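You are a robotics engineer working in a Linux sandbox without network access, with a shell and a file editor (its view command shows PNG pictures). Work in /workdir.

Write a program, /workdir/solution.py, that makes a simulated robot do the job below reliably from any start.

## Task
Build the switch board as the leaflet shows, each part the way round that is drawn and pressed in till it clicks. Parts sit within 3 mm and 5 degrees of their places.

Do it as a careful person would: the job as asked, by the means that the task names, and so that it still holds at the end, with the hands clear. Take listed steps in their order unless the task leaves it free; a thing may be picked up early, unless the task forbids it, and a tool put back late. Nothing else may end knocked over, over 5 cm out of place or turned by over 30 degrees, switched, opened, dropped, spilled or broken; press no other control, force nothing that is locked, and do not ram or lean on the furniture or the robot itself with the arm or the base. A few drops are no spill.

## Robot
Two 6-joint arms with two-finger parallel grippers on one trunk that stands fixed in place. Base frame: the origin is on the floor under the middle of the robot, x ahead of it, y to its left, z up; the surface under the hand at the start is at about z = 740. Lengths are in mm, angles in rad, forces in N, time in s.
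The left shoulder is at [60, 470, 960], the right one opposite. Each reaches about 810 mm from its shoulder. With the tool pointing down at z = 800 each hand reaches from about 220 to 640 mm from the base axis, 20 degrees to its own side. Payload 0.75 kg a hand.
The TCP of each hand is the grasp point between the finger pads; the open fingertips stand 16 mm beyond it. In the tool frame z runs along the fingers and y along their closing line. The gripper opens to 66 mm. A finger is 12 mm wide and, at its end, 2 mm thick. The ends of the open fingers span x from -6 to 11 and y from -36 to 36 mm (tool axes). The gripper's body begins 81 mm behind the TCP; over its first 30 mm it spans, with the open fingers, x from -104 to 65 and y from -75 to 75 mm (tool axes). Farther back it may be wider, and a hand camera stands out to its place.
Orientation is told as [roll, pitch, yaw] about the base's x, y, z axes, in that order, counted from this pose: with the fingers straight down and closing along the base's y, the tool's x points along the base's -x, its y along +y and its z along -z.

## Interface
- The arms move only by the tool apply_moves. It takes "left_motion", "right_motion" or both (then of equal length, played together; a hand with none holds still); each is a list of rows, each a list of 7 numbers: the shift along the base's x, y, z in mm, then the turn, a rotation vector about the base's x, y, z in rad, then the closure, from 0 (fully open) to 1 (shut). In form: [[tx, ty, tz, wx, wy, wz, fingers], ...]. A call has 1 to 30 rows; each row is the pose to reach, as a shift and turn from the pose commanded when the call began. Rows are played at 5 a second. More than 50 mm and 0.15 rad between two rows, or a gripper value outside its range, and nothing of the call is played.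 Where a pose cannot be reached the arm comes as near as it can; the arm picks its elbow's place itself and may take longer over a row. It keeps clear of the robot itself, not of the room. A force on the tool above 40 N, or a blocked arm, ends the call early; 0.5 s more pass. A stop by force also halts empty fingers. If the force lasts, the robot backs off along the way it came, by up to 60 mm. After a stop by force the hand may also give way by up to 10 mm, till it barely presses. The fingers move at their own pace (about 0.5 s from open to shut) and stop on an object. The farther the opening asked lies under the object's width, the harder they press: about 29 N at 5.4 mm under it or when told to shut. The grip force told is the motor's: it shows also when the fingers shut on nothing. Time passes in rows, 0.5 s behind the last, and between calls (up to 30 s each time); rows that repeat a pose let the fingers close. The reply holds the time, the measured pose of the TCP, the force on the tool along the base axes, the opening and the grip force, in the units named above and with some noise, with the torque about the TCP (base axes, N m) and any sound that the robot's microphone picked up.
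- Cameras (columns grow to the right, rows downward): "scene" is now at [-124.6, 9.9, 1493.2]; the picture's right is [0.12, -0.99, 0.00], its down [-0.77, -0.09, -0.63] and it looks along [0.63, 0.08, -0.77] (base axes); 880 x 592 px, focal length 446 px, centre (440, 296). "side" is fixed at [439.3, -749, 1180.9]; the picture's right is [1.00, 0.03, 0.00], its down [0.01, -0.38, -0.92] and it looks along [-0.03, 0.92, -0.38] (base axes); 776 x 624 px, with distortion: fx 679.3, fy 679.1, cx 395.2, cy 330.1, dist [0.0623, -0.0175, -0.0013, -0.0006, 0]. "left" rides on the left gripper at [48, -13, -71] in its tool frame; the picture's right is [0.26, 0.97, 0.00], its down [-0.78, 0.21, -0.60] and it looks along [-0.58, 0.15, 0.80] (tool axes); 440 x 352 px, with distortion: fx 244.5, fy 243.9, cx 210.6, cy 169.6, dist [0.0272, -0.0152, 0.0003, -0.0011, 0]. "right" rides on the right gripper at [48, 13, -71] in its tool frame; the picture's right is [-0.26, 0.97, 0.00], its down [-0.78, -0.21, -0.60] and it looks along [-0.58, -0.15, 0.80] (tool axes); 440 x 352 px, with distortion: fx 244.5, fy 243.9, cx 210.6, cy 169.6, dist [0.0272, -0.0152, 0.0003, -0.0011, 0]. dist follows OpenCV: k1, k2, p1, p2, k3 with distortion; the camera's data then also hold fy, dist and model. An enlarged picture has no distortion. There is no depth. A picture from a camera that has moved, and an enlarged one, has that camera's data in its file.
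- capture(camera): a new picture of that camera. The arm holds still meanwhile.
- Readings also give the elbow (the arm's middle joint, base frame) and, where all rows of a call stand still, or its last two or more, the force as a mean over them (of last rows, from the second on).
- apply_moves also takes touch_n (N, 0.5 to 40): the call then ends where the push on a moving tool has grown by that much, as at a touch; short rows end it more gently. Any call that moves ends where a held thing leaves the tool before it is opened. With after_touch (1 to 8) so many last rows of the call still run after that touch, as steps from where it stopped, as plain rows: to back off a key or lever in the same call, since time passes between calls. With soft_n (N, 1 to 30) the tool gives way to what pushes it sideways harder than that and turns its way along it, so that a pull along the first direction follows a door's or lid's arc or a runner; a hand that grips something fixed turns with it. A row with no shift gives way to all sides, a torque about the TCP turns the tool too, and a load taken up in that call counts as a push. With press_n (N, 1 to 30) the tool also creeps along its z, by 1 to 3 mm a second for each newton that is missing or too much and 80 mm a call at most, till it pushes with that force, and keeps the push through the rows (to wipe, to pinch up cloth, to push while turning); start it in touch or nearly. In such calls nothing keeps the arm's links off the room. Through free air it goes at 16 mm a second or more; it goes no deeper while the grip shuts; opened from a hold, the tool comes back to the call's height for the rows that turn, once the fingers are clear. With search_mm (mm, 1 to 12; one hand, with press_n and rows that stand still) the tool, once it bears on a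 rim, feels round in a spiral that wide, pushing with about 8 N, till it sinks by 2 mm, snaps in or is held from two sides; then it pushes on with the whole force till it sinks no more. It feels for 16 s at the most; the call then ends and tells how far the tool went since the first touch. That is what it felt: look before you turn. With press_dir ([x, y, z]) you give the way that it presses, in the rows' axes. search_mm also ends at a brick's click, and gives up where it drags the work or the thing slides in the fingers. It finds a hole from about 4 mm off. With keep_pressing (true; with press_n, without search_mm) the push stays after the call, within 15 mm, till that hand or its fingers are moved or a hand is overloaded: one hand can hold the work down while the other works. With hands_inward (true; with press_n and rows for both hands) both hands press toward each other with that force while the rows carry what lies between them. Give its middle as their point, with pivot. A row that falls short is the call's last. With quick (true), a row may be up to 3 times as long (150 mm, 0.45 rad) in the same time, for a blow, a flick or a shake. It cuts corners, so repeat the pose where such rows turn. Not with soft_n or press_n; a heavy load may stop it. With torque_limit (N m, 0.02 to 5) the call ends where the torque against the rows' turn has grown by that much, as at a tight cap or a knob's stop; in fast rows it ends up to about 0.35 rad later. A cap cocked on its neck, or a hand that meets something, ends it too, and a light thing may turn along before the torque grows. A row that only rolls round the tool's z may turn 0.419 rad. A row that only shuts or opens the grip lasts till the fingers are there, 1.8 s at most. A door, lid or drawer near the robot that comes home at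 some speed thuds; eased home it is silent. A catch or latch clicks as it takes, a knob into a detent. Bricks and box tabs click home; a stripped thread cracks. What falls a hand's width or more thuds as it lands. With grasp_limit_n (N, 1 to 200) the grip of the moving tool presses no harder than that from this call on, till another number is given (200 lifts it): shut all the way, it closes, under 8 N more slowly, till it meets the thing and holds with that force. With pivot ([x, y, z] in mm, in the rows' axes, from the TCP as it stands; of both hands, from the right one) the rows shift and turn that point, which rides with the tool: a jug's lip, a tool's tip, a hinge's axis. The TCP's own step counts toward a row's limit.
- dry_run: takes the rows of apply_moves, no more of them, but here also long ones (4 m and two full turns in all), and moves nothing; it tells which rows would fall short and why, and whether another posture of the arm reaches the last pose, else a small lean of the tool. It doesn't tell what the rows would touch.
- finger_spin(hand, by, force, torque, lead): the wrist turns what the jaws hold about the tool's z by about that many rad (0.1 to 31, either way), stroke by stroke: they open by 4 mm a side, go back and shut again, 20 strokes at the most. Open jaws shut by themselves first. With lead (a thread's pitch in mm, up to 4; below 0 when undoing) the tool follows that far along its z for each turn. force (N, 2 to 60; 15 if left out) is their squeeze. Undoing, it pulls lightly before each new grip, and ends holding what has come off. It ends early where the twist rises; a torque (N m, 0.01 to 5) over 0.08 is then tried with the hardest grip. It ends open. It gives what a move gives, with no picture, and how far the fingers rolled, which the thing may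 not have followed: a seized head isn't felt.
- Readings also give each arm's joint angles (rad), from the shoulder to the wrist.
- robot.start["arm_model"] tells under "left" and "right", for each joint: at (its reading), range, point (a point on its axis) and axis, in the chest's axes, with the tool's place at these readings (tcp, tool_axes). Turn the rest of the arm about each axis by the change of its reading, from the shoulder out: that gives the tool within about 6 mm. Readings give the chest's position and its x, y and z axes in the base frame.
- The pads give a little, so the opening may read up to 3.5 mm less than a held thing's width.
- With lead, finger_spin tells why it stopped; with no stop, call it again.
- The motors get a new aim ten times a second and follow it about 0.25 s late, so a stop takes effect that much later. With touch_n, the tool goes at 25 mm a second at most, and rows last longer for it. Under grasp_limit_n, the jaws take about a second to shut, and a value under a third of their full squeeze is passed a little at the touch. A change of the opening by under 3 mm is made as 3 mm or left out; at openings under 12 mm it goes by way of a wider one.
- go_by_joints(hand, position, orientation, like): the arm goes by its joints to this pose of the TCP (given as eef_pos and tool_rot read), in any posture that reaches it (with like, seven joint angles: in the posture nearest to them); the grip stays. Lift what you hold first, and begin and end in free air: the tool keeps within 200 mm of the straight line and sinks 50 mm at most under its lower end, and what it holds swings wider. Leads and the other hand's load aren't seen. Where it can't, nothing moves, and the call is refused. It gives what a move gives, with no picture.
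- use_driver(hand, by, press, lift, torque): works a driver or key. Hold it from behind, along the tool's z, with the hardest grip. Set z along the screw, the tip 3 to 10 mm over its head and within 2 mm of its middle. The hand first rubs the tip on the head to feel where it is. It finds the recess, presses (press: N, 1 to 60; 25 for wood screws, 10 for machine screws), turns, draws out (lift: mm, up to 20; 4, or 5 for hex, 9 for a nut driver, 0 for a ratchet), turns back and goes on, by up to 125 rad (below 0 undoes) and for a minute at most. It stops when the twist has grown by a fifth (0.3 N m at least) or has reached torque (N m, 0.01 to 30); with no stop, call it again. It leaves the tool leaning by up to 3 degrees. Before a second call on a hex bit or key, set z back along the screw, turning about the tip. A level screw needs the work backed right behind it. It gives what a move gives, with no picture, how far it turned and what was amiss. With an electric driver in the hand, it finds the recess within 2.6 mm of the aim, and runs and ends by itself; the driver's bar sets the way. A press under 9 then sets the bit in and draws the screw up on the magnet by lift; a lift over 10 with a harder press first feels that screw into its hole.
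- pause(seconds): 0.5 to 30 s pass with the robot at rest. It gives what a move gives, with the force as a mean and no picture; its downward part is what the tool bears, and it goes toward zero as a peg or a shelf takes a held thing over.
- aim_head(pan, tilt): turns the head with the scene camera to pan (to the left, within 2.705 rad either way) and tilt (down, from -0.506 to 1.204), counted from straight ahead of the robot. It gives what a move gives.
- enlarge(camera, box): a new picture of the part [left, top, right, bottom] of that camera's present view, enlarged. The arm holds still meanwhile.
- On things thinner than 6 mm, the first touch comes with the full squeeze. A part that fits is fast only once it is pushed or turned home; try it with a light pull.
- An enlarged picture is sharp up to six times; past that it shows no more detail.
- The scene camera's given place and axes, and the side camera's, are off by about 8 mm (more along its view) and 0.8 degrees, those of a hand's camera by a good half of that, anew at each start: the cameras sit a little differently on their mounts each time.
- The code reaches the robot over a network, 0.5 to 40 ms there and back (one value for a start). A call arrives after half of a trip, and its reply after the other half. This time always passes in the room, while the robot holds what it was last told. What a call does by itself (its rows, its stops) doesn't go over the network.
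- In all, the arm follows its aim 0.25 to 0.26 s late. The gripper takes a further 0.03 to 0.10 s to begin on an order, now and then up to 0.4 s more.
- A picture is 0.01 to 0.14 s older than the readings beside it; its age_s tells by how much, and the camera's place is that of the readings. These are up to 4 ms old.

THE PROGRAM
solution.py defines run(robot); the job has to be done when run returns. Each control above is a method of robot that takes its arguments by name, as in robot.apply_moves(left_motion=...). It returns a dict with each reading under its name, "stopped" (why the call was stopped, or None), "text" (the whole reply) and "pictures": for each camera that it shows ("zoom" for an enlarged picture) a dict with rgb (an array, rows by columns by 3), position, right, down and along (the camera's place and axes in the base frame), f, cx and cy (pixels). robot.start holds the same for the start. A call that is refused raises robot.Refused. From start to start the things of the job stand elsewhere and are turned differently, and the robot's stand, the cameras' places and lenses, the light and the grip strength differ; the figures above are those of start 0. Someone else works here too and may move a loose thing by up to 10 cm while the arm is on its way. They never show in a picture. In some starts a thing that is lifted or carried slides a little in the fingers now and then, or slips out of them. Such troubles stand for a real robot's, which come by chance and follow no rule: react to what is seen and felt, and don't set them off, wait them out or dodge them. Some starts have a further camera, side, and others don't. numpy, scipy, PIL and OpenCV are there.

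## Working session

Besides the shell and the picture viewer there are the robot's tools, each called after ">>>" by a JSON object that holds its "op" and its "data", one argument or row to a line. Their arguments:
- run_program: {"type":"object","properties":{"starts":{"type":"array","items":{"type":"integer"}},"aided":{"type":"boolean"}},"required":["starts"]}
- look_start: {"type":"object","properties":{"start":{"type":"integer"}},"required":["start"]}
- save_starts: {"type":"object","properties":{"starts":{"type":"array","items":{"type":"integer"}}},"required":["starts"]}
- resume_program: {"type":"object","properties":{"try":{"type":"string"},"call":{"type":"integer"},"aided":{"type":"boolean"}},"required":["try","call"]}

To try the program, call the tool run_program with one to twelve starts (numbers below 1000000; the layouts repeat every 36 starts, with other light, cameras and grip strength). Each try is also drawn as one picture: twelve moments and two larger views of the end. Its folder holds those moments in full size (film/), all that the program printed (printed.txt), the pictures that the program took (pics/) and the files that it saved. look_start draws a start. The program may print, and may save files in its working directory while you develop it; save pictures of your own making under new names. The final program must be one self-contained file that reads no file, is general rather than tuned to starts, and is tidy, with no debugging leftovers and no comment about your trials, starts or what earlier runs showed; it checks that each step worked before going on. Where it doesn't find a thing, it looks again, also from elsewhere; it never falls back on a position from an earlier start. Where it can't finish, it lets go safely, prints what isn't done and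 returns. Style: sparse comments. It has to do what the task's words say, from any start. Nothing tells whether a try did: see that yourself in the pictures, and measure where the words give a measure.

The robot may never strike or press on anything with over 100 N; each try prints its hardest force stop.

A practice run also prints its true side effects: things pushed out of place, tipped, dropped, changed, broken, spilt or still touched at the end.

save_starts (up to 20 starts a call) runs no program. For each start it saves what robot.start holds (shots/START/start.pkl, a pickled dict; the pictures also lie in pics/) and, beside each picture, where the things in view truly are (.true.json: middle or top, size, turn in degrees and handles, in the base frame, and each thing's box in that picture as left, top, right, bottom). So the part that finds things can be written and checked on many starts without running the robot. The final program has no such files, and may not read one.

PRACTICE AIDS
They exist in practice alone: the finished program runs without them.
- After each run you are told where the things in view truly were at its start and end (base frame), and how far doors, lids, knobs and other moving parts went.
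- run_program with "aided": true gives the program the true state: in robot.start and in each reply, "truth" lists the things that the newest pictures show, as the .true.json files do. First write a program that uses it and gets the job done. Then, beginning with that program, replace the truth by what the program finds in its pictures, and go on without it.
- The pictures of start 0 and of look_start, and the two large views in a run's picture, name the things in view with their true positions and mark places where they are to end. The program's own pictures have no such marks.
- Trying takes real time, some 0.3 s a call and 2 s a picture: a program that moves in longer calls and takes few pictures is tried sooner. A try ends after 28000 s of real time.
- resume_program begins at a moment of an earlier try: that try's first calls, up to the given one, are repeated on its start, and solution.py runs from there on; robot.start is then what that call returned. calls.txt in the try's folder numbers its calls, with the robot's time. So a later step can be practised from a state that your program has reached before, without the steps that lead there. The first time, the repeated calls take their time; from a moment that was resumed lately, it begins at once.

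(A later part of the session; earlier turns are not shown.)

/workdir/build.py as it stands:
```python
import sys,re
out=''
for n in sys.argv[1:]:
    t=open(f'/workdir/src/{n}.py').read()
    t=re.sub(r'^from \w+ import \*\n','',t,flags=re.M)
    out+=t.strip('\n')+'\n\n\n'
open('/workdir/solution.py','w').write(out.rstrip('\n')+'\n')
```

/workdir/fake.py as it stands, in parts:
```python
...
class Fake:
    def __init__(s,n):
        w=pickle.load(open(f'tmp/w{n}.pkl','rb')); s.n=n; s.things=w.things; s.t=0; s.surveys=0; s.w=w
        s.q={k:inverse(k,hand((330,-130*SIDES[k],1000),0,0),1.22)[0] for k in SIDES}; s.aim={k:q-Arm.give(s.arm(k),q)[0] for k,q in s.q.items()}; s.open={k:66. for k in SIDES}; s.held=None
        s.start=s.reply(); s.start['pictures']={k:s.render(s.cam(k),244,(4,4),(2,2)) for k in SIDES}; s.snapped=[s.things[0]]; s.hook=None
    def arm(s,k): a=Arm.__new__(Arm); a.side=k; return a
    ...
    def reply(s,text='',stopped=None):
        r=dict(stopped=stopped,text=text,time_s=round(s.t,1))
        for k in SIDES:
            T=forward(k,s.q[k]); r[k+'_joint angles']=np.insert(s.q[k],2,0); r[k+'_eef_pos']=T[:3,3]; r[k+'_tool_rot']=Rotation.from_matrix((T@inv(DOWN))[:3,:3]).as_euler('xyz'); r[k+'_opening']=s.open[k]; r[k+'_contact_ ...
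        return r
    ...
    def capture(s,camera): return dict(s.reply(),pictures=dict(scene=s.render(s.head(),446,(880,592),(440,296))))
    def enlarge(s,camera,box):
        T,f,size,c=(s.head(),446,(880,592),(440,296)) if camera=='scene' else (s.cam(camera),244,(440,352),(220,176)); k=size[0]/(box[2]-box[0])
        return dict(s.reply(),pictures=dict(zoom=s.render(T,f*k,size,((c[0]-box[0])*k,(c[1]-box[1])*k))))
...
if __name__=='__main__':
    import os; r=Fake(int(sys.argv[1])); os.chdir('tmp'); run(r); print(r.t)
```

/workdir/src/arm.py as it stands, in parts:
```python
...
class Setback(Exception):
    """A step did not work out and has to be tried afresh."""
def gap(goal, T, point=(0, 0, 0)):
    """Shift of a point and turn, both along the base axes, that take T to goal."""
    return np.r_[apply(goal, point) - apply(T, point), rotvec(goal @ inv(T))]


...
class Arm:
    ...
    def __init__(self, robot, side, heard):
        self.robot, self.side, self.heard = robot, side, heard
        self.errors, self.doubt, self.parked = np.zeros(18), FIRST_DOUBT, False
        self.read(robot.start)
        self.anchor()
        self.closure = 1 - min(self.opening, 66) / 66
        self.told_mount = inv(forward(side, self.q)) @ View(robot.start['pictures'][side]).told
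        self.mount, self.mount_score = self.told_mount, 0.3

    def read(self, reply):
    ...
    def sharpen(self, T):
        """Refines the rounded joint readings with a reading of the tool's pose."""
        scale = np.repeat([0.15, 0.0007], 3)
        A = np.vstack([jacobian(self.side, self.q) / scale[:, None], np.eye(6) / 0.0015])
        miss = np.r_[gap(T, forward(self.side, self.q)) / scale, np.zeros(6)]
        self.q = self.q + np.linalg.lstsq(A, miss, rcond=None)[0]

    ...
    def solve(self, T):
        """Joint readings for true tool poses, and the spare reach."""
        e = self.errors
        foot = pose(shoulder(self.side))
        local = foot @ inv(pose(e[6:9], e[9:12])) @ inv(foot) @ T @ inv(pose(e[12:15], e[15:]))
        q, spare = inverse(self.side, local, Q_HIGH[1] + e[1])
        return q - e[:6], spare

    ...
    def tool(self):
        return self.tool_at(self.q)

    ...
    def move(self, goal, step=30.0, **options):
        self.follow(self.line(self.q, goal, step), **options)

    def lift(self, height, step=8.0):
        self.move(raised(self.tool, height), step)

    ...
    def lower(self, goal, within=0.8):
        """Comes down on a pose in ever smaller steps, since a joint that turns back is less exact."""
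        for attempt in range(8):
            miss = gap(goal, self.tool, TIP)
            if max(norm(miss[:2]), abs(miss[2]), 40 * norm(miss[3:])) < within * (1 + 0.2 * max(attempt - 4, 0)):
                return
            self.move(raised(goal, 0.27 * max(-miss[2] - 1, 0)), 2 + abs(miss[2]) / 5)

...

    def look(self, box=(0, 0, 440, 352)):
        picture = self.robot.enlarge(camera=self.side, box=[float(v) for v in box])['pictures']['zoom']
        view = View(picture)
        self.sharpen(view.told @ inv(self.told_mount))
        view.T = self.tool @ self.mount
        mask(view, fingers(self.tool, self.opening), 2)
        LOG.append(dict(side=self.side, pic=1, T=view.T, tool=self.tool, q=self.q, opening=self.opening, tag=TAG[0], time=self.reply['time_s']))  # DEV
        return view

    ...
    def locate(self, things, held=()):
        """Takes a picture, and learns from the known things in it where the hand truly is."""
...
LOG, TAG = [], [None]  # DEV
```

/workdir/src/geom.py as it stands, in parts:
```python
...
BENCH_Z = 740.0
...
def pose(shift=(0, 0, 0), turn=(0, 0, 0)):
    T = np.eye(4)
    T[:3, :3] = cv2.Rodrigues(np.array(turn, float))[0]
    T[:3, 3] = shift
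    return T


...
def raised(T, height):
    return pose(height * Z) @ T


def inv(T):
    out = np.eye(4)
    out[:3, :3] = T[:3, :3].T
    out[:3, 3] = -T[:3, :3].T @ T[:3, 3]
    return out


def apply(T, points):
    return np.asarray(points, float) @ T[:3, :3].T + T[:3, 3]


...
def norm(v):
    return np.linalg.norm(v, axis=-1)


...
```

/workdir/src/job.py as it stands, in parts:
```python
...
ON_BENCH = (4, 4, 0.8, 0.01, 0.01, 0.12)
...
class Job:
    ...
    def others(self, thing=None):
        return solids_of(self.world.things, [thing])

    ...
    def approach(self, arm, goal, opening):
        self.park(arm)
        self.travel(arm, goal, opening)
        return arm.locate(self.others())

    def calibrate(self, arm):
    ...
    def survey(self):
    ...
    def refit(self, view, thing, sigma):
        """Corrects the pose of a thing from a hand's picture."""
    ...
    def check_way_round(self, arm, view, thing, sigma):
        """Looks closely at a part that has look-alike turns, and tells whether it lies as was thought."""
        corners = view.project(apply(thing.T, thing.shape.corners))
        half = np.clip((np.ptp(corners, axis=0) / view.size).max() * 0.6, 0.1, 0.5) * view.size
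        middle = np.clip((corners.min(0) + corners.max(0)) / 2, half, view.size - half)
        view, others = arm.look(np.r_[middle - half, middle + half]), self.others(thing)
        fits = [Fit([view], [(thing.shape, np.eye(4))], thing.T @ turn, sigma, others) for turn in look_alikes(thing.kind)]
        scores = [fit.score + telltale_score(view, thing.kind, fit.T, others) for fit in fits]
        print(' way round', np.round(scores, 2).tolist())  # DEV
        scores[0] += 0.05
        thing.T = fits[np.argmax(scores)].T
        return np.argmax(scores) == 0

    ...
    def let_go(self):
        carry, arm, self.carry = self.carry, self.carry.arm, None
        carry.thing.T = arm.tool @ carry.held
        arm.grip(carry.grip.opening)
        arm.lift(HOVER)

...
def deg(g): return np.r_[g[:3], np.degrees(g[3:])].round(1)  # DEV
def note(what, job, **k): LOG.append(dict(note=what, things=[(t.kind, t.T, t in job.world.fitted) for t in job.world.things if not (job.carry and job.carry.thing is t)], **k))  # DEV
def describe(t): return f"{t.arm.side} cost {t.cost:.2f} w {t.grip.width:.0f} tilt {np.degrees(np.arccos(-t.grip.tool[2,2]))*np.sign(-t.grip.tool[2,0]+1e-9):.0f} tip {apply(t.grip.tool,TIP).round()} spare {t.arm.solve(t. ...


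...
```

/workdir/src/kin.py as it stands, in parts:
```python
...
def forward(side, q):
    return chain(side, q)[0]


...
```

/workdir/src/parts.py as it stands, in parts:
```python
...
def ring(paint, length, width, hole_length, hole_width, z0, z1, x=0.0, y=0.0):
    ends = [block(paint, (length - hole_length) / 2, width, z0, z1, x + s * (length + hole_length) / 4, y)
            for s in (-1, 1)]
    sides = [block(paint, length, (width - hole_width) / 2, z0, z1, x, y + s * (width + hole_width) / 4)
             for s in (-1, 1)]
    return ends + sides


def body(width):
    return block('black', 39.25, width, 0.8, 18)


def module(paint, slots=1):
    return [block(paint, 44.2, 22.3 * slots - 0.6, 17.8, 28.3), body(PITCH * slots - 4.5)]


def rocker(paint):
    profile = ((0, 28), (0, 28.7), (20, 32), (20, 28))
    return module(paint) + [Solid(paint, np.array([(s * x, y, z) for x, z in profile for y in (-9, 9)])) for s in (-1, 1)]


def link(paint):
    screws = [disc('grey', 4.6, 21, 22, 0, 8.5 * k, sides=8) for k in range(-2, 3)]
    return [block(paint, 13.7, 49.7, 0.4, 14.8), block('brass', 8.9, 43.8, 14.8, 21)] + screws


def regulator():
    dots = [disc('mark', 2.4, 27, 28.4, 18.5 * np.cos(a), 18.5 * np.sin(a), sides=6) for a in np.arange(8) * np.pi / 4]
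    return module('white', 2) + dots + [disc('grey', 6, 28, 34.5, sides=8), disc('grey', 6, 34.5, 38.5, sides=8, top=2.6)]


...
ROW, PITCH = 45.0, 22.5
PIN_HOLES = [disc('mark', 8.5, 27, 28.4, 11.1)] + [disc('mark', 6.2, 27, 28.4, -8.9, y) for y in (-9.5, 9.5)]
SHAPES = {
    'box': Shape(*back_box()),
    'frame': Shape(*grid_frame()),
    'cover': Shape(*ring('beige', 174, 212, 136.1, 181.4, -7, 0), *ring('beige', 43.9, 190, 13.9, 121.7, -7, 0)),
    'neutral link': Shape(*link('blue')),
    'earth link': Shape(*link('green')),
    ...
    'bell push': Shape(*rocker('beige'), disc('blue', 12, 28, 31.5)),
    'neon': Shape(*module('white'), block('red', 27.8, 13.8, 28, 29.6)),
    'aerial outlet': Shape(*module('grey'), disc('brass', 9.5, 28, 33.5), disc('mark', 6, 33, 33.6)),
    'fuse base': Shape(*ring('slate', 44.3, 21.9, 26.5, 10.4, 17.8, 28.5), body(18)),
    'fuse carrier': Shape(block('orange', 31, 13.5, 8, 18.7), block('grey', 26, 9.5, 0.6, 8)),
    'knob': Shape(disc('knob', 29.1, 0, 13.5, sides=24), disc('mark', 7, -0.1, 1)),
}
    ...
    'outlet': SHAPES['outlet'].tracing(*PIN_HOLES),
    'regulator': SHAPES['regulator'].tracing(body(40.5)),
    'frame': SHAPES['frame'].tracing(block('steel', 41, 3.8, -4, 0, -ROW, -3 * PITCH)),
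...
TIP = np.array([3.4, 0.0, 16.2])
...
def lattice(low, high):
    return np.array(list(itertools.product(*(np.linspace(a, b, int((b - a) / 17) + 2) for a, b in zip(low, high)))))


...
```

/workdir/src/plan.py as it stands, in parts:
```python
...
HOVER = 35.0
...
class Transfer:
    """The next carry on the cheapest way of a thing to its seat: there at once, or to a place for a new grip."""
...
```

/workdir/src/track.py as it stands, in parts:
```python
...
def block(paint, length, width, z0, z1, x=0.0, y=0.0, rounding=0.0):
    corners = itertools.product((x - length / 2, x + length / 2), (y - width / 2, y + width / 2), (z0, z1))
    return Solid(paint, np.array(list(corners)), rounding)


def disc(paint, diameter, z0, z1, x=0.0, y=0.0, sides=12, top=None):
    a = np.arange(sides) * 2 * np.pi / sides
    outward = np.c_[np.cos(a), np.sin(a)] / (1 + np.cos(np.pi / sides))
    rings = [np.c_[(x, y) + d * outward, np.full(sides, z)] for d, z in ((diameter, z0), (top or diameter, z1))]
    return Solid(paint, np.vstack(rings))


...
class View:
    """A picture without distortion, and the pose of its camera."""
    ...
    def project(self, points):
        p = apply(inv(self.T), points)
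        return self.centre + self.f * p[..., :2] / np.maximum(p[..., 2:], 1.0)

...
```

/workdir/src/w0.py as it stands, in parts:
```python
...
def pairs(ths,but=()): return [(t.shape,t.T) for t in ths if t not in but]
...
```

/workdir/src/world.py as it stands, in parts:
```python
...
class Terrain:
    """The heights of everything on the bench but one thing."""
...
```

```bash
cd /workdir && export OMP_NUM_THREADS=1 OPENBLAS_NUM_THREADS=1 && python3 - <<'E'
def sub(f,*pairs):
    s=open(f).read()
    for a,b in zip(pairs[::2],pairs[1::2]):
        assert s.count(a)==1,(f,a,s.count(a))
        s=s.replace(a,b)
    open(f,'w').write(s)
open('ed.py','w').write('''def sub(f,*pairs):
    f=f if '.' in f else f'/workdir/src/{f}.py'
    s=open(f).read()
    for a,b in zip(pairs[::2],pairs[1::2]):
        if isinstance(a,tuple):
            assert s.count(a[0])==1,(f,a[0],s.count(a[0]))
            i=s.index(a[0]); j=s.index(a[1],i+1); s=s[:i]+b+s[j:]
        else:
            assert s.count(a)==1,(f,a,s.count(a))
            s=s.replace(a,b)
    open(f,'w').write(s)
''')
from ed import sub
sub('parts',
"block('black', 39.25, width, 0.8, 18)","block('black', 39.2, width, 1, 17.7)",
"[block(paint, 44.2, 22.3 * slots - 0.6, 17.8, 28.3), body(PITCH * slots - 4.5)]","[block(paint, 44.45, PITCH * slots - 0.7, 17.45, 28.45, rounding=0.75), body(PITCH * slots - 4.3)]",
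"((0, 28), (0, 28.7), (20, 32), (20, 28))","((0, 27), (0, 29.4), (19.95, 32), (20.55, 27))",
"disc('grey', 4.6, 21, 22, 0, 8.5 * k, sides=8)","disc('grey', 5, 20, 22.8, 0, 8.5 * k, sides=8)",
"[block(paint, 13.7, 49.7, 0.4, 14.8), block('brass', 8.9, 43.8, 14.8, 21)]","[block(paint, 14, 50, -0.2, 14.9, rounding=1.2), block('brass', 9, 44, 14, 21, rounding=0.6)]",
"disc('mark', 2.4, 27, 28.4,","disc('mark', 2.4, 27, 28.6,",
"[disc('mark', 8.5, 27, 28.4, 11.1)] + [disc('mark', 6.2, 27, 28.4,","[disc('mark', 8.5, 27, 28.6, 11.1)] + [disc('mark', 6.2, 27, 28.6,",
"block('red', 27.8, 13.8, 28, 29.6)","block('red', 27.9, 13.8, 27, 29.9, rounding=0.4)",
"disc('brass', 9.5, 28, 33.5), disc('mark', 6, 33, 33.6)","disc('brass', 9.55, 28, 32.9), disc('mark', 6, 32, 33.7)",
"ring('slate', 44.3, 21.9, 26.5, 10.4, 17.8, 28.5), body(18)","ring('slate', 44.45, 21.8, 26.4, 10.4, 17.45, 28.5), body(18.2)",
"block('orange', 31, 13.5, 8, 18.7), block('grey', 26, 9.5, 0.6, 8)","block('orange', 32, 14, 7.35, 19.3, rounding=1.5), block('grey', 25.9, 9.8, 0.7, 8)",
"disc('knob', 29.1, 0, 13.5, sides=24)","disc('knob', 29.35, 0, 13.7, sides=24, top=28.6)",
"body(40.5)","body(40.7)")
sub('arm',
"        self.told_mount = inv(forward(side, self.q)) @ View(robot.start['pictures'][side]).told\n",
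"        self.camera = View(robot.start['pictures'][side])\n        self.told_mount = inv(forward(side, self.q)) @ self.camera.told\n",
("    def look(self, box","        self.sharpen(view.told"),
'''    def look(self, things=(), margin=5):
        """A picture of the hand camera's whole view, or enlarged on some things."""
        size = self.camera.size
        half = middle = size / 2
        if things:
            self.camera.T = self.tool @ self.mount
            points = np.vstack([apply(T, lattice(shape.low - margin, shape.high + margin)) for shape, T in things])
            pixels = np.clip(self.camera.project(points), 0, size)
            half = max((np.ptp(pixels, axis=0) / size).max(), 0.2) * size / 2
            middle = np.clip((pixels.min(0) + pixels.max(0)) / 2, half, size - half)
        box = np.r_[middle - half, middle + half].tolist()
        view = View(self.robot.enlarge(camera=self.side, box=box)['pictures']['zoom'])
''')
sub('job',("        corners = view.project(apply(thing.T","        fits = [Fit"),"        view, others = arm.look([(thing.shape, thing.T)]), self.others(thing)\n")
E
cat > src/x8.py <<'E'
from job import *
def head(job, T):
    v=job.hv; spot=T[:3,3]+(0,0,15)
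    half=v.size/12; middle=np.clip(v.project(spot),half,v.size-half)
    job.robot.enlarge(camera='scene',box=np.r_[middle-half,middle+half].tolist()); LOG.append(dict(pic=1,tag='head'))
def shot(job,carry,name,h=True):
    arm,thing=carry.arm,carry.thing; TAG[0]=name
    T=arm.tool@carry.held if job.carry else thing.T
    arm.look([(thing.shape,T)],8); note('shot',job,kind=thing.kind,T=T,grip=carry.grip.tool,width=carry.grip.width,corr=job.world.correction)
    if h: head(job,T)
def run(robot):
    global grips
    np.set_printoptions(precision=1, suppress=True, linewidth=200)
    job = Job(robot); allgrips=grips
    try:
        job.survey()
        for arm in job.arms: job.calibrate(arm)
        job.hv=View(robot.capture(camera='scene')['pictures']['scene']); job.hv.T=job.world.correction@job.hv.told
        rng=np.random.default_rng(int(robot.start['left_eef_pos'][0]*10))
        combos=[('switch',44,-15),('switch',44,30),('switch',22,-30),('switch',22,30),('bell push',44,0),('aerial outlet',44,15),('neon',44,48),('fuse carrier',14,-30),('fuse carrier',14,30),('fuse carrier',32,15),('neutral link',14,-15),('earth link',14,-30),('fuse base',22,15),('switch',22,0),('neon',22,48),('switch',44,-48)]
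        for k in rng.permutation(len(combos)):
            if job.arms[0].reply['time_s']>650 or job.arms[1].reply['time_s']>650: break
            kind,w,tilt=combos[k]
            grips=lambda kind:[g for g in allgrips(kind) if abs(g.width-w)<1 and abs(np.degrees(np.arccos(-g.tool[2,2]))*np.sign(-g.tool[2,0]+1e-9)-tilt)<1 and norm(apply(g.tool,TIP)[:2])<1]
            opts=[Transfer(job.arms,Terrain(job.world,t),t,t.T,0,False) for t in job.world.loose if t.kind==kind]
            if not opts: continue
            carry=min(opts,key=lambda c:c.cost+(c.arm.parked)*.5)
            if not np.isfinite(carry.cost): continue
            print('CARRY',kind,describe(carry))
            try:
                arm,thing,grip=carry.arm,carry.thing,carry.grip; turn=inv(thing.T)@carry.start; before=thing.middle; TAG[0]='pick'
                view=job.approach(arm,raised(carry.start@grip.tool,HOVER),grip.opening); job.refit(view,thing,ON_BENCH)
                shot(job,carry,'hover')
                if norm(thing.middle-before)>5: raise Setback('moved')
                carry.start=thing.T=thing.T@turn; goal=carry.start@grip.tool
                arm.lower(goal,1.0); print(' at grip',deg(gap(goal,arm.tool,TIP)))
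                shot(job,carry,'open',False)
                arm.grip(0,grasp_limit_n=200); print(' opening',arm.opening,arm.reply[arm.side+'_grip_force'])
                carry.held=inv(arm.tool)@carry.start; job.carry=carry; carry.score=0
                shot(job,carry,'shut',False)
                arm.lift(25); shot(job,carry,'lifted')
                arm.lift(80,30); arm.move(raised(goal,25),30); shot(job,carry,'carried')
                # edge push
                place=carry.start; axis=arm.tool[:3,1]; about=pose(place[:3,3]); lean=about@pose(turn=0.15*axis*rng.choice([-1,1]))@inv(about)@place
                low=BENCH_Z+1-apply(lean,thing.shape.corners)[:,2].min()
                if arm.solve(raised(lean,low)@inv(carry.held))[1]>5:
                    g=raised(lean,low)@inv(carry.held); arm.move(raised(g,6),8); arm.move(raised(g,-2),2.5,free=False); shot(job,carry,'push0',False)
                    for f in (2,4):
                        arm.move(raised(g,-2),force=-f*Z,free=False); shot(job,carry,f'push{f}',False)
                    arm.lift(15,5); shot(job,carry,'after')
                arm.move(raised(goal,5),5); arm.move(raised(goal,-3),3,free=False); shot(job,carry,'down',False)
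                job.let_go(); thing.T=place
                job.refit(arm.locate(job.others(thing)),thing,ON_BENCH)
            except Setback as s:
                print('SETBACK',s)
                if job.carry: job.let_go()
                job.survey()
    except Exception:
        import traceback; print(traceback.format_exc())
    import pickle; pickle.dump(LOG, open('log.pkl', 'wb'))
    print(' ' * 3200)
E
python3 - <<'E'
from ed import sub
sub('fake.py',"s.n=n; s.things=w.things;","[setattr(t,'shape',SHAPES[t.kind]) for t in w.things]; s.n=n; s.things=w.things;",
"os.chdir('tmp'); run(r)","run=__import__(sys.argv[2]).run if sys.argv[2:] else run; os.chdir('tmp'); run(r)")
E
time python3 fake.py 3 x8 > tmp/f.txt; grep -E "CARRY|SETBACK|HIT|Error|File" tmp/f.txt | cut -c1-110 | head -30
```

```text
CARRY neon left cost -0.01 w 22 tilt -15 tip [ 0.  0. 22.] spare 62,62 FINAL
SETBACK the neon is not where it was
CARRY bell push right cost -0.01 w 22 tilt -15 tip [ 0.  0. 22.] spare 253,253 FINAL
SETBACK the bell push is not where it was
CARRY switch right cost -0.02 w 22 tilt -15 tip [ 0.  0. 22.] spare 113,113 FINAL
SETBACK the switch is not where it was
CARRY switch right cost -0.02 w 22 tilt -15 tip [ 0.  0. 22.] spare 113,113 FINAL
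SETBACK the switch is not where it was
CARRY aerial outlet right cost -0.01 w 22 tilt -15 tip [ 0.  0. 22.] spare 239,239 FINAL
SETBACK the aerial outlet is not where it was
CARRY switch right cost -0.02 w 22 tilt -15 tip [ 0.  0. 22.] spare 113,113 FINAL
SETBACK the switch is not where it was
CARRY switch right cost -0.02 w 22 tilt -15 tip [ 0.  0. 22.] spare 113,113 FINAL
SETBACK the switch is not where it was
CARRY switch right cost -0.02 w 22 tilt -15 tip [ 0.  0. 22.] spare 113,113 FINAL
SETBACK the switch is not where it was
CARRY fuse carrier left cost -0.02 w 14 tilt -15 tip [ 0.  0. 12.] spare 144,144 FINAL
SETBACK the fuse carrier is not where it was
CARRY switch right cost -0.02 w 22 tilt -15 tip [ 0.  0. 22.] spare 113,113 FINAL
SETBACK the switch is not where it was
CARRY neutral link right cost 0.03 w 14 tilt -15 tip [ 0.  0. 10.] spare 47,47 FINAL
SETBACK the neutral link is not where it was
CARRY earth link left cost -0.02 w 14 tilt -15 tip [ 0.  0. 10.] spare 188,188 FINAL
SETBACK the earth link is not where it was
CARRY fuse base left cost -0.00 w 22 tilt -15 tip [ 0.  0. 22.] spare 62,62 FINAL
SETBACK the fuse base is not where it was
CARRY fuse carrier left cost -0.02 w 14 tilt -15 tip [ 0.  0. 12.] spare 145,145 FINAL
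SETBACK the fuse carrier is not where it was
CARRY neon left cost -0.01 w 22 tilt -15 tip [ 0.  0. 22.] spare 59,59 FINAL
SETBACK the neon is not where it was
real	2m10.764s
user	2m12.471s
sys	0m4.025s
```

```bash
cd /workdir && export OMP_NUM_THREADS=1 OPENBLAS_NUM_THREADS=1 && python3 - <<'E'
from ed import sub
sub('fake.py',"244,(4,4),(2,2)","244,(440,352),(220,176)","run=__import__(sys.argv[2]).run if sys.argv[2:] else run;","run,TAG=(lambda m:(m.run,m.TAG))(__import__('solution' if sys.argv[2:] else 'job'));")
E
python3 build.py geom track parts kin arm survey world plan job x8; time python3 fake.py 3 s > tmp/f.txt; grep -E "CARRY|SETBACK|HIT|Error|File" tmp/f.txt | cut -c1-80 | head -20
```

```text
CARRY neon left cost 0.87 w 44 tilt 48 tip [ 0.  0. 25.] spare 185,185 FINAL
  File "/workdir/solution.py", line 1691, in run
KeyError: 'left_grip_force'
real	0m27.001s
user	0m26.794s
sys	0m0.572s
```

```bash
cd /workdir && export OMP_NUM_THREADS=1 OPENBLAS_NUM_THREADS=1 && sed -i "s/r\[k+'_contact_force'\]=\[0,0,0\]/r[k+'_contact_force']=[0,0,0]; r[k+'_grip_force']=0/" fake.py; time python3 fake.py 3 s > tmp/f.txt; grep -E "CARRY|SETBACK|HIT|Error|File" tmp/f.txt | cut -c1-80 | head -20
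```

```text
CARRY neon left cost 0.87 w 44 tilt 48 tip [ 0.  0. 25.] spare 185,185 FINAL
CARRY bell push right cost 0.45 w 44 tilt 0 tip [ 0.  0. 21.] spare 301,301 FINA
CARRY switch right cost -0.01 w 22 tilt -30 tip [ 0.  0. 24.] spare 137,137 FINA
CARRY switch right cost 0.48 w 44 tilt 30 tip [ 0.  0. 24.] spare 95,95 FINAL
CARRY aerial outlet right cost 0.39 w 44 tilt 15 tip [ 0.  0. 22.] spare 266,266
CARRY switch right cost 0.48 w 44 tilt -48 tip [ 0.  0. 25.] spare 232,232 FINAL
CARRY switch right cost 0.31 w 22 tilt 30 tip [ 0.  0. 24.] spare 66,66 FINAL
CARRY switch right cost 0.29 w 44 tilt -15 tip [ 0.  0. 22.] spare 128,128 FINAL
CARRY fuse carrier left cost 0.26 w 14 tilt 30 tip [ 0.  0. 13.] spare 98,98 FIN
CARRY switch left cost 0.01 w 22 tilt 0 tip [ 0.  0. 21.] spare 127,127 FINAL
CARRY neutral link right cost 0.05 w 14 tilt -15 tip [ 0.  0. 10.] spare 44,44 F
CARRY earth link left cost -0.01 w 14 tilt -30 tip [ 0.  0. 11.] spare 130,130 F
CARRY fuse base left cost 0.08 w 22 tilt 15 tip [ 0.  0. 22.] spare 57,57 FINAL
CARRY fuse carrier left cost 0.38 w 32 tilt 15 tip [ 0.  0. 12.] spare 145,145 F
CARRY neon left cost 0.91 w 22 tilt 48 tip [ 0.  0. 25.] spare 196,196 FINAL
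CARRY fuse carrier left cost 0.00 w 14 tilt -30 tip [ 0.  0. 13.] spare 88,88 FI
real	0m58.106s
user	0m58.109s
sys	0m0.725s
```

>>> {"op": "run_program", "data": {
  "starts": [14,15,16,17,18,19,20,21]
}}

```text
start 14: the program ran to its end; ended at 582 s after 512 calls; force stops 0; side effects: none; picture: runs/016_start14/film.png
truly, at the start (base frame, mm): neutral link middle [427.0, -25.0, 751.0], turned -77.0 degrees; earth link middle [442.0, 370.0, 751.0], turned 146.0 degrees; grid frame middle [629.0, 366.0, 758.0], turned 100.0 degrees; three-pin outlet middle [452.0, 133.0, 754.0], turned 43.0 degrees; three-pin outlet middle [439.0, -110.0, 754.0], turned -79.0 degrees; fan regulator middle [466.0, 259.0, 759.0], turned -19.0 degrees; light switch middle [488.0, 430.0, 756.0], turned 163.0 degrees; light switch middle [378.0, 140.0, 756.0], turned 8.0 degrees; light switch middle [402.0, 213.0, 756.0], turned 158.0 degrees; light switch middle [384.0, 4.0, 756.0], turned -176.0 degrees; light switch middle [397.0, -263.0, 756.0], turned -164.0 degrees; light switch middle [472.0, -171.0, 756.0], turned 60.0 degrees; fuse base middle [462.0, 47.0, 754.0], turned -156.0 degrees; neon indicator middle [430.0, 530.0, 754.0], turned -80.0 degrees; bell push middle [408.0, -162.0, 756.0], turned -89.0 degrees; aerial outlet middle [496.0, -54.0, 757.0], turned 90.0 degrees
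truly, at the end (base frame, mm): neutral link middle [427.0, -25.0, 751.0], turned -76.0 degrees; earth link middle [443.0, 370.0, 751.0], turned 145.0 degrees; grid frame middle [629.0, 366.0, 758.0], turned 100.0 degrees; three-pin outlet middle [452.0, 133.0, 754.0], turned 43.0 degrees; three-pin outlet middle [439.0, -110.0, 754.0], turned -79.0 degrees; fan regulator middle [466.0, 259.0, 759.0], turned -19.0 degrees; light switch middle [488.0, 430.0, 756.0], turned 163.0 degrees; light switch middle [379.0, 134.0, 756.0], turned 10.0 degrees; light switch middle [404.0, 211.0, 756.0], turned 157.0 degrees; light switch middle [386.0, 1.0, 756.0], turned -172.0 degrees; light switch middle [401.0, -261.0, 756.0], turned -164.0 degrees; light switch middle [472.0, -171.0, 756.0], turned 60.0 degrees; fuse base middle [466.0, 43.0, 754.0], turned -156.0 degrees; neon indicator middle [433.0, 529.0, 754.0], turned -81.0 degrees; bell push middle [408.0, -160.0, 756.0], turned -87.0 degrees; aerial outlet middle [498.0, -51.0, 757.0], turned 89.0 degrees

start 15: the program ran to its end; ended at 583 s after 507 calls; force stops 1, the hardest at 40 N; side effects: none; picture: runs/016_start15/film.png
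truly, at the start (base frame, mm): neutral link middle [308.0, -2.0, 751.0], turned 30.0 degrees; earth link middle [299.0, 346.0, 751.0], turned 39.0 degrees; grid frame middle [530.0, 475.0, 758.0], turned -90.0 degrees; three-pin outlet middle [374.0, 339.0, 754.0], turned -13.0 degrees; three-pin outlet middle [299.0, 246.0, 754.0], turned 132.0 degrees; fan regulator middle [363.0, 516.0, 759.0], turned -174.0 degrees; light switch middle [301.0, 522.0, 756.0], turned 25.0 degrees; light switch middle [387.0, 1.0, 756.0], turned 172.0 degrees; light switch middle [458.0, 334.0, 756.0], turned 143.0 degrees; light switch middle [319.0, -137.0, 756.0], turned 28.0 degrees; light switch middle [273.0, 70.0, 756.0], turned 168.0 degrees; light switch middle [390.0, -71.0, 756.0], turned -50.0 degrees; fuse base middle [308.0, 130.0, 754.0], turned -80.0 degrees; neon indicator middle [359.0, 619.0, 754.0], turned 75.0 degrees; bell push middle [386.0, 138.0, 756.0], turned 35.0 degrees; aerial outlet middle [377.0, 220.0, 757.0], turned -30.0 degrees
truly, at the end (base frame, mm): neutral link middle [309.0, -3.0, 751.0], turned 30.0 degrees; earth link middle [300.0, 345.0, 751.0], turned 39.0 degrees; grid frame middle [530.0, 475.0, 758.0], turned -90.0 degrees; three-pin outlet middle [374.0, 339.0, 754.0], turned -13.0 degrees; three-pin outlet middle [299.0, 246.0, 754.0], turned 132.0 degrees; fan regulator middle [363.0, 516.0, 759.0], turned -174.0 degrees; light switch middle [301.0, 522.0, 756.0], turned 25.0 degrees; light switch middle [387.0, 1.0, 756.0], turned 172.0 degrees; light switch middle [484.0, 335.0, 751.0], turned 135.0 degrees; light switch middle [321.0, -134.0, 756.0], turned 28.0 degrees; light switch middle [272.0, 69.0, 756.0], turned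 168.0 degrees; light switch middle [391.0, -69.0, 756.0], turned -50.0 degrees; fuse base middle [308.0, 130.0, 754.0], turned -80.0 degrees; neon indicator middle [360.0, 620.0, 754.0], turned 75.0 degrees; bell push middle [386.0, 138.0, 756.0], turned 35.0 degrees; aerial outlet middle [379.0, 220.0, 757.0], turned -30.0 degrees

start 16: the program ran to its end; ended at 492 s after 444 calls; force stops 0; side effects: none; picture: runs/016_start16/film.png
truly, at the start (base frame, mm): neutral link middle [385.0, -93.0, 751.0], turned -48.0 degrees; earth link middle [496.0, 230.0, 751.0], turned -50.0 degrees; grid frame middle [530.0, 375.0, 758.0], turned -90.0 degrees; three-pin outlet middle [307.0, 131.0, 754.0], turned 59.0 degrees; three-pin outlet middle [344.0, -14.0, 754.0], turned -16.0 degrees; fan regulator middle [397.0, 435.0, 759.0], turned -84.0 degrees; light switch middle [396.0, 330.0, 756.0], turned -104.0 degrees; light switch middle [287.0, 58.0, 756.0], turned -53.0 degrees; light switch middle [319.0, 246.0, 756.0], turned 78.0 degrees; light switch middle [286.0, 292.0, 756.0], turned 82.0 degrees; light switch middle [441.0, -50.0, 756.0], turned -166.0 degrees; light switch middle [323.0, -311.0, 756.0], turned -157.0 degrees; fuse base middle [398.0, 262.0, 754.0], turned 35.0 degrees; neon indicator middle [291.0, 463.0, 754.0], turned 60.0 degrees; bell push middle [361.0, -200.0, 756.0], turned 13.0 degrees; aerial outlet middle [562.0, 231.0, 757.0], turned -121.0 degrees
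truly, at the end (base frame, mm): neutral link middle [386.0, -89.0, 751.0], turned -48.0 degrees; earth link middle [496.0, 230.0, 751.0], turned -50.0 degrees; grid frame middle [530.0, 375.0, 758.0], turned -90.0 degrees; three-pin outlet middle [307.0, 131.0, 754.0], turned 59.0 degrees; three-pin outlet middle [344.0, -14.0, 754.0], turned -16.0 degrees; fan regulator middle [397.0, 435.0, 759.0], turned -84.0 degrees; light switch middle [396.0, 330.0, 756.0], turned -104.0 degrees; light switch middle [294.0, 61.0, 756.0], turned -54.0 degrees; light switch middle [319.0, 246.0, 756.0], turned 78.0 degrees; light switch middle [289.0, 292.0, 756.0], turned 82.0 degrees; light switch middle [442.0, -49.0, 758.0], turned -166.0 degrees; light switch middle [324.0, -312.0, 756.0], turned -157.0 degrees; fuse base middle [400.0, 261.0, 754.0], turned 35.0 degrees; neon indicator middle [291.0, 463.0, 754.0], turned 61.0 degrees; bell push middle [363.0, -200.0, 756.0], turned 13.0 degrees; aerial outlet middle [564.0, 229.0, 757.0], turned -121.0 degrees

start 17: the program ran to its end; ended at 607 s after 550 calls; force stops 0; side effects: none; picture: runs/016_start17/film.png
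truly, at the start (base frame, mm): neutral link middle [403.0, -86.0, 751.0], turned -80.0 degrees; earth link middle [345.0, -77.0, 751.0], turned 161.0 degrees; grid frame middle [528.0, 355.0, 758.0], turned -88.0 degrees; three-pin outlet middle [310.0, 199.0, 754.0], turned -90.0 degrees; three-pin outlet middle [314.0, -290.0, 754.0], turned 174.0 degrees; fan regulator middle [334.0, 416.0, 759.0], turned -1.0 degrees; light switch middle [405.0, 478.0, 756.0], turned 2.0 degrees; light switch middle [276.0, 257.0, 756.0], turned -5.0 degrees; light switch middle [379.0, 208.0, 756.0], turned -70.0 degrees; light switch middle [292.0, -200.0, 756.0], turned 46.0 degrees; light switch middle [313.0, 89.0, 756.0], turned 140.0 degrees; light switch middle [299.0, -126.0, 756.0], turned -108.0 degrees; fuse base middle [305.0, -8.0, 754.0], turned -102.0 degrees; neon indicator middle [370.0, 318.0, 754.0], turned -74.0 degrees; bell push middle [380.0, -203.0, 756.0], turned -140.0 degrees; aerial outlet middle [301.0, 148.0, 757.0], turned 99.0 degrees
truly, at the end (base frame, mm): neutral link middle [405.0, -85.0, 751.0], turned -78.0 degrees; earth link middle [346.0, -77.0, 751.0], turned 161.0 degrees; grid frame middle [528.0, 355.0, 758.0], turned -88.0 degrees; three-pin outlet middle [310.0, 199.0, 754.0], turned -90.0 degrees; three-pin outlet middle [314.0, -290.0, 754.0], turned 174.0 degrees; fan regulator middle [334.0, 416.0, 759.0], turned -1.0 degrees; light switch middle [405.0, 478.0, 756.0], turned 2.0 degrees; light switch middle [275.0, 257.0, 756.0], turned -5.0 degrees; light switch middle [381.0, 207.0, 756.0], turned -70.0 degrees; light switch middle [292.0, -200.0, 756.0], turned 46.0 degrees; light switch middle [316.0, 86.0, 756.0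], turned 137.0 degrees; light switch middle [302.0, -126.0, 756.0], turned -108.0 degrees; fuse base middle [306.0, -7.0, 754.0], turned -102.0 degrees; neon indicator middle [371.0, 317.0, 754.0], turned -75.0 degrees; bell push middle [382.0, -200.0, 756.0], turned -140.0 degrees; aerial outlet middle [302.0, 146.0, 757.0], turned 99.0 degrees

start 18: the program ran to its end; ended at 655 s after 566 calls; force stops 1, the hardest at 40 N; side effects: none; picture: runs/016_start18/film.png
truly, at the start (base frame, mm): neutral link middle [323.0, 61.0, 751.0], turned 131.0 degrees; earth link middle [661.0, 303.0, 751.0], turned -27.0 degrees; grid frame middle [613.0, 441.0, 758.0], turned -92.0 degrees; three-pin outlet middle [400.0, 87.0, 754.0], turned -120.0 degrees; three-pin outlet middle [366.0, -48.0, 754.0], turned 87.0 degrees; fan regulator middle [499.0, 296.0, 759.0], turned 180.0 degrees; light switch middle [424.0, 190.0, 756.0], turned 161.0 degrees; light switch middle [330.0, 124.0, 756.0], turned -77.0 degrees; light switch middle [372.0, 462.0, 756.0], turned -35.0 degrees; light switch middle [538.0, -8.0, 756.0], turned 80.0 degrees; light switch middle [445.0, -251.0, 756.0], turned -162.0 degrees; light switch middle [373.0, -179.0, 756.0], turned -119.0 degrees; fuse base middle [363.0, 204.0, 754.0], turned -149.0 degrees; neon indicator middle [419.0, 351.0, 754.0], turned -174.0 degrees; bell push middle [436.0, -24.0, 756.0], turned 73.0 degrees; aerial outlet middle [412.0, 269.0, 757.0], turned -124.0 degrees
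truly, at the end (base frame, mm): neutral link middle [324.0, 59.0, 751.0], turned 131.0 degrees; earth link middle [661.0, 303.0, 751.0], turned -27.0 degrees; grid frame middle [613.0, 441.0, 758.0], turned -92.0 degrees; three-pin outlet middle [400.0, 87.0, 754.0], turned -120.0 degrees; three-pin outlet middle [366.0, -48.0, 754.0], turned 87.0 degrees; fan regulator middle [499.0, 296.0, 759.0], turned 180.0 degrees; light switch middle [431.0, 185.0, 756.0], turned 164.0 degrees; light switch middle [338.0, 99.0, 751.0], turned -77.0 degrees; light switch middle [372.0, 462.0, 756.0], turned -35.0 degrees; light switch middle [538.0, -8.0, 756.0], turned 80.0 degrees; light switch middle [445.0, -251.0, 756.0], turned -162.0 degrees; light switch middle [373.0, -179.0, 756.0], turned -119.0 degrees; fuse base middle [322.0, 251.0, 754.0], turned -149.0 degrees; neon indicator middle [426.0, 351.0, 754.0], turned -173.0 degrees; bell push middle [437.0, -21.0, 756.0], turned 73.0 degrees; aerial outlet middle [412.0, 267.0, 757.0], turned -123.0 degrees

start 19: the program ran to its end; ended at 594 s after 544 calls; force stops 0; side effects: none; picture: runs/016_start19/film.png
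truly, at the start (base frame, mm): neutral link middle [504.0, -15.0, 751.0], turned -175.0 degrees; earth link middle [357.0, 229.0, 751.0], turned -108.0 degrees; grid frame middle [540.0, 470.0, 758.0], turned 8.0 degrees; three-pin outlet middle [337.0, 567.0, 754.0], turned 41.0 degrees; three-pin outlet middle [285.0, 98.0, 754.0], turned 96.0 degrees; fan regulator middle [306.0, 348.0, 759.0], turned -163.0 degrees; light switch middle [345.0, 505.0, 756.0], turned 100.0 degrees; light switch middle [297.0, -121.0, 756.0], turned 94.0 degrees; light switch middle [452.0, 326.0, 756.0], turned 129.0 degrees; light switch middle [293.0, -27.0, 756.0], turned 107.0 degrees; light switch middle [332.0, 159.0, 756.0], turned -67.0 degrees; light switch middle [336.0, -238.0, 756.0], turned -156.0 degrees; fuse base middle [357.0, 71.0, 754.0], turned -94.0 degrees; neon indicator middle [418.0, 277.0, 754.0], turned -91.0 degrees; bell push middle [371.0, -122.0, 756.0], turned 160.0 degrees; aerial outlet middle [351.0, 6.0, 757.0], turned 0.0 degrees
truly, at the end (base frame, mm): neutral link middle [504.0, -15.0, 751.0], turned -175.0 degrees; earth link middle [359.0, 228.0, 751.0], turned -109.0 degrees; grid frame middle [540.0, 470.0, 758.0], turned 8.0 degrees; three-pin outlet middle [337.0, 567.0, 754.0], turned 41.0 degrees; three-pin outlet middle [285.0, 98.0, 754.0], turned 96.0 degrees; fan regulator middle [306.0, 348.0, 759.0], turned -163.0 degrees; light switch middle [352.0, 504.0, 756.0], turned 100.0 degrees; light switch middle [297.0, -121.0, 756.0], turned 94.0 degrees; light switch middle [454.0, 325.0, 756.0], turned 129.0 degrees; light switch middle [293.0, -27.0, 756.0], turned 107.0 degrees; light switch middle [336.0, 154.0, 756.0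], turned -65.0 degrees; light switch middle [336.0, -238.0, 756.0], turned -156.0 degrees; fuse base middle [359.0, 67.0, 754.0], turned -94.0 degrees; neon indicator middle [421.0, 277.0, 754.0], turned -90.0 degrees; bell push middle [372.0, -120.0, 756.0], turned 160.0 degrees; aerial outlet middle [355.0, 1.0, 757.0], turned -3.0 degrees

start 20: the program ran to its end; ended at 613 s after 544 calls; force stops 0; side effects: none; picture: runs/016_start20/film.png
truly, at the start (base frame, mm): neutral link middle [338.0, -116.0, 751.0], turned 143.0 degrees; earth link middle [415.0, 156.0, 751.0], turned -120.0 degrees; grid frame middle [572.0, 317.0, 758.0], turned 72.0 degrees; three-pin outlet middle [360.0, 231.0, 754.0], turned -128.0 degrees; three-pin outlet middle [354.0, -186.0, 754.0], turned 21.0 degrees; fan regulator middle [396.0, 322.0, 759.0], turned -107.0 degrees; light switch middle [443.0, 80.0, 756.0], turned -11.0 degrees; light switch middle [429.0, -91.0, 756.0], turned 121.0 degrees; light switch middle [409.0, 459.0, 756.0], turned 4.0 degrees; light switch middle [348.0, 53.0, 756.0], turned 151.0 degrees; light switch middle [454.0, -243.0, 756.0], turned -9.0 degrees; light switch middle [412.0, -335.0, 756.0], turned 146.0 degrees; fuse base middle [431.0, -174.0, 754.0], turned 135.0 degrees; neon indicator middle [341.0, -54.0, 754.0], turned -175.0 degrees; bell push middle [332.0, -298.0, 756.0], turned 14.0 degrees; aerial outlet middle [420.0, -10.0, 757.0], turned 18.0 degrees
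truly, at the end (base frame, mm): neutral link middle [340.0, -113.0, 751.0], turned 143.0 degrees; earth link middle [415.0, 155.0, 751.0], turned -120.0 degrees; grid frame middle [572.0, 317.0, 758.0], turned 72.0 degrees; three-pin outlet middle [360.0, 231.0, 754.0], turned -128.0 degrees; three-pin outlet middle [354.0, -186.0, 754.0], turned 21.0 degrees; fan regulator middle [396.0, 322.0, 759.0], turned -107.0 degrees; light switch middle [443.0, 80.0, 756.0], turned -11.0 degrees; light switch middle [431.0, -91.0, 756.0], turned 120.0 degrees; light switch middle [409.0, 459.0, 756.0], turned 4.0 degrees; light switch middle [348.0, 53.0, 756.0], turned 151.0 degrees; light switch middle [455.0, -241.0, 756.0], turned -9.0 degrees; light switch middle [415.0, -334.0, 756.0], turned 146.0 degrees; fuse base middle [433.0, -173.0, 754.0], turned 133.0 degrees; neon indicator middle [343.0, -53.0, 754.0], turned -176.0 degrees; bell push middle [333.0, -299.0, 756.0], turned 14.0 degrees; aerial outlet middle [423.0, -9.0, 757.0], turned 18.0 degrees

start 21: the program ran to its end; ended at 562 s after 488 calls; force stops 0; side effects: none; picture: runs/016_start21/film.png
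truly, at the start (base frame, mm): neutral link middle [439.0, -285.0, 751.0], turned 170.0 degrees; earth link middle [335.0, -16.0, 751.0], turned 153.0 degrees; grid frame middle [580.0, 275.0, 758.0], turned -90.0 degrees; three-pin outlet middle [359.0, 299.0, 754.0], turned 59.0 degrees; three-pin outlet middle [337.0, -284.0, 754.0], turned -9.0 degrees; fan regulator middle [366.0, 153.0, 759.0], turned 78.0 degrees; light switch middle [364.0, 367.0, 756.0], turned 124.0 degrees; light switch middle [411.0, -128.0, 756.0], turned 83.0 degrees; light switch middle [322.0, 449.0, 756.0], turned -22.0 degrees; light switch middle [329.0, -104.0, 756.0], turned 13.0 degrees; light switch middle [581.0, -150.0, 756.0], turned 137.0 degrees; light switch middle [397.0, -187.0, 756.0], turned -138.0 degrees; fuse base middle [419.0, -13.0, 754.0], turned -162.0 degrees; neon indicator middle [447.0, 361.0, 754.0], turned -81.0 degrees; bell push middle [455.0, -360.0, 756.0], turned 164.0 degrees; aerial outlet middle [422.0, 59.0, 757.0], turned -30.0 degrees
truly, at the end (base frame, mm): neutral link middle [439.0, -285.0, 751.0], turned 171.0 degrees; earth link middle [335.0, -16.0, 751.0], turned 153.0 degrees; grid frame middle [580.0, 275.0, 758.0], turned -90.0 degrees; three-pin outlet middle [359.0, 299.0, 754.0], turned 59.0 degrees; three-pin outlet middle [337.0, -284.0, 754.0], turned -9.0 degrees; fan regulator middle [366.0, 153.0, 759.0], turned 78.0 degrees; light switch middle [371.0, 364.0, 756.0], turned 123.0 degrees; light switch middle [411.0, -128.0, 756.0], turned 83.0 degrees; light switch middle [322.0, 449.0, 756.0], turned -22.0 degrees; light switch middle [329.0, -104.0, 756.0], turned 13.0 degrees; light switch middle [581.0, -150.0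, 756.0], turned 137.0 degrees; light switch middle [399.0, -185.0, 756.0], turned -138.0 degrees; fuse base middle [420.0, -12.0, 754.0], turned -162.0 degrees; neon indicator middle [471.0, 407.0, 754.0], turned -79.0 degrees; bell push middle [457.0, -360.0, 756.0], turned 165.0 degrees; aerial outlet middle [422.0, 57.0, 757.0], turned -30.0 degrees
```

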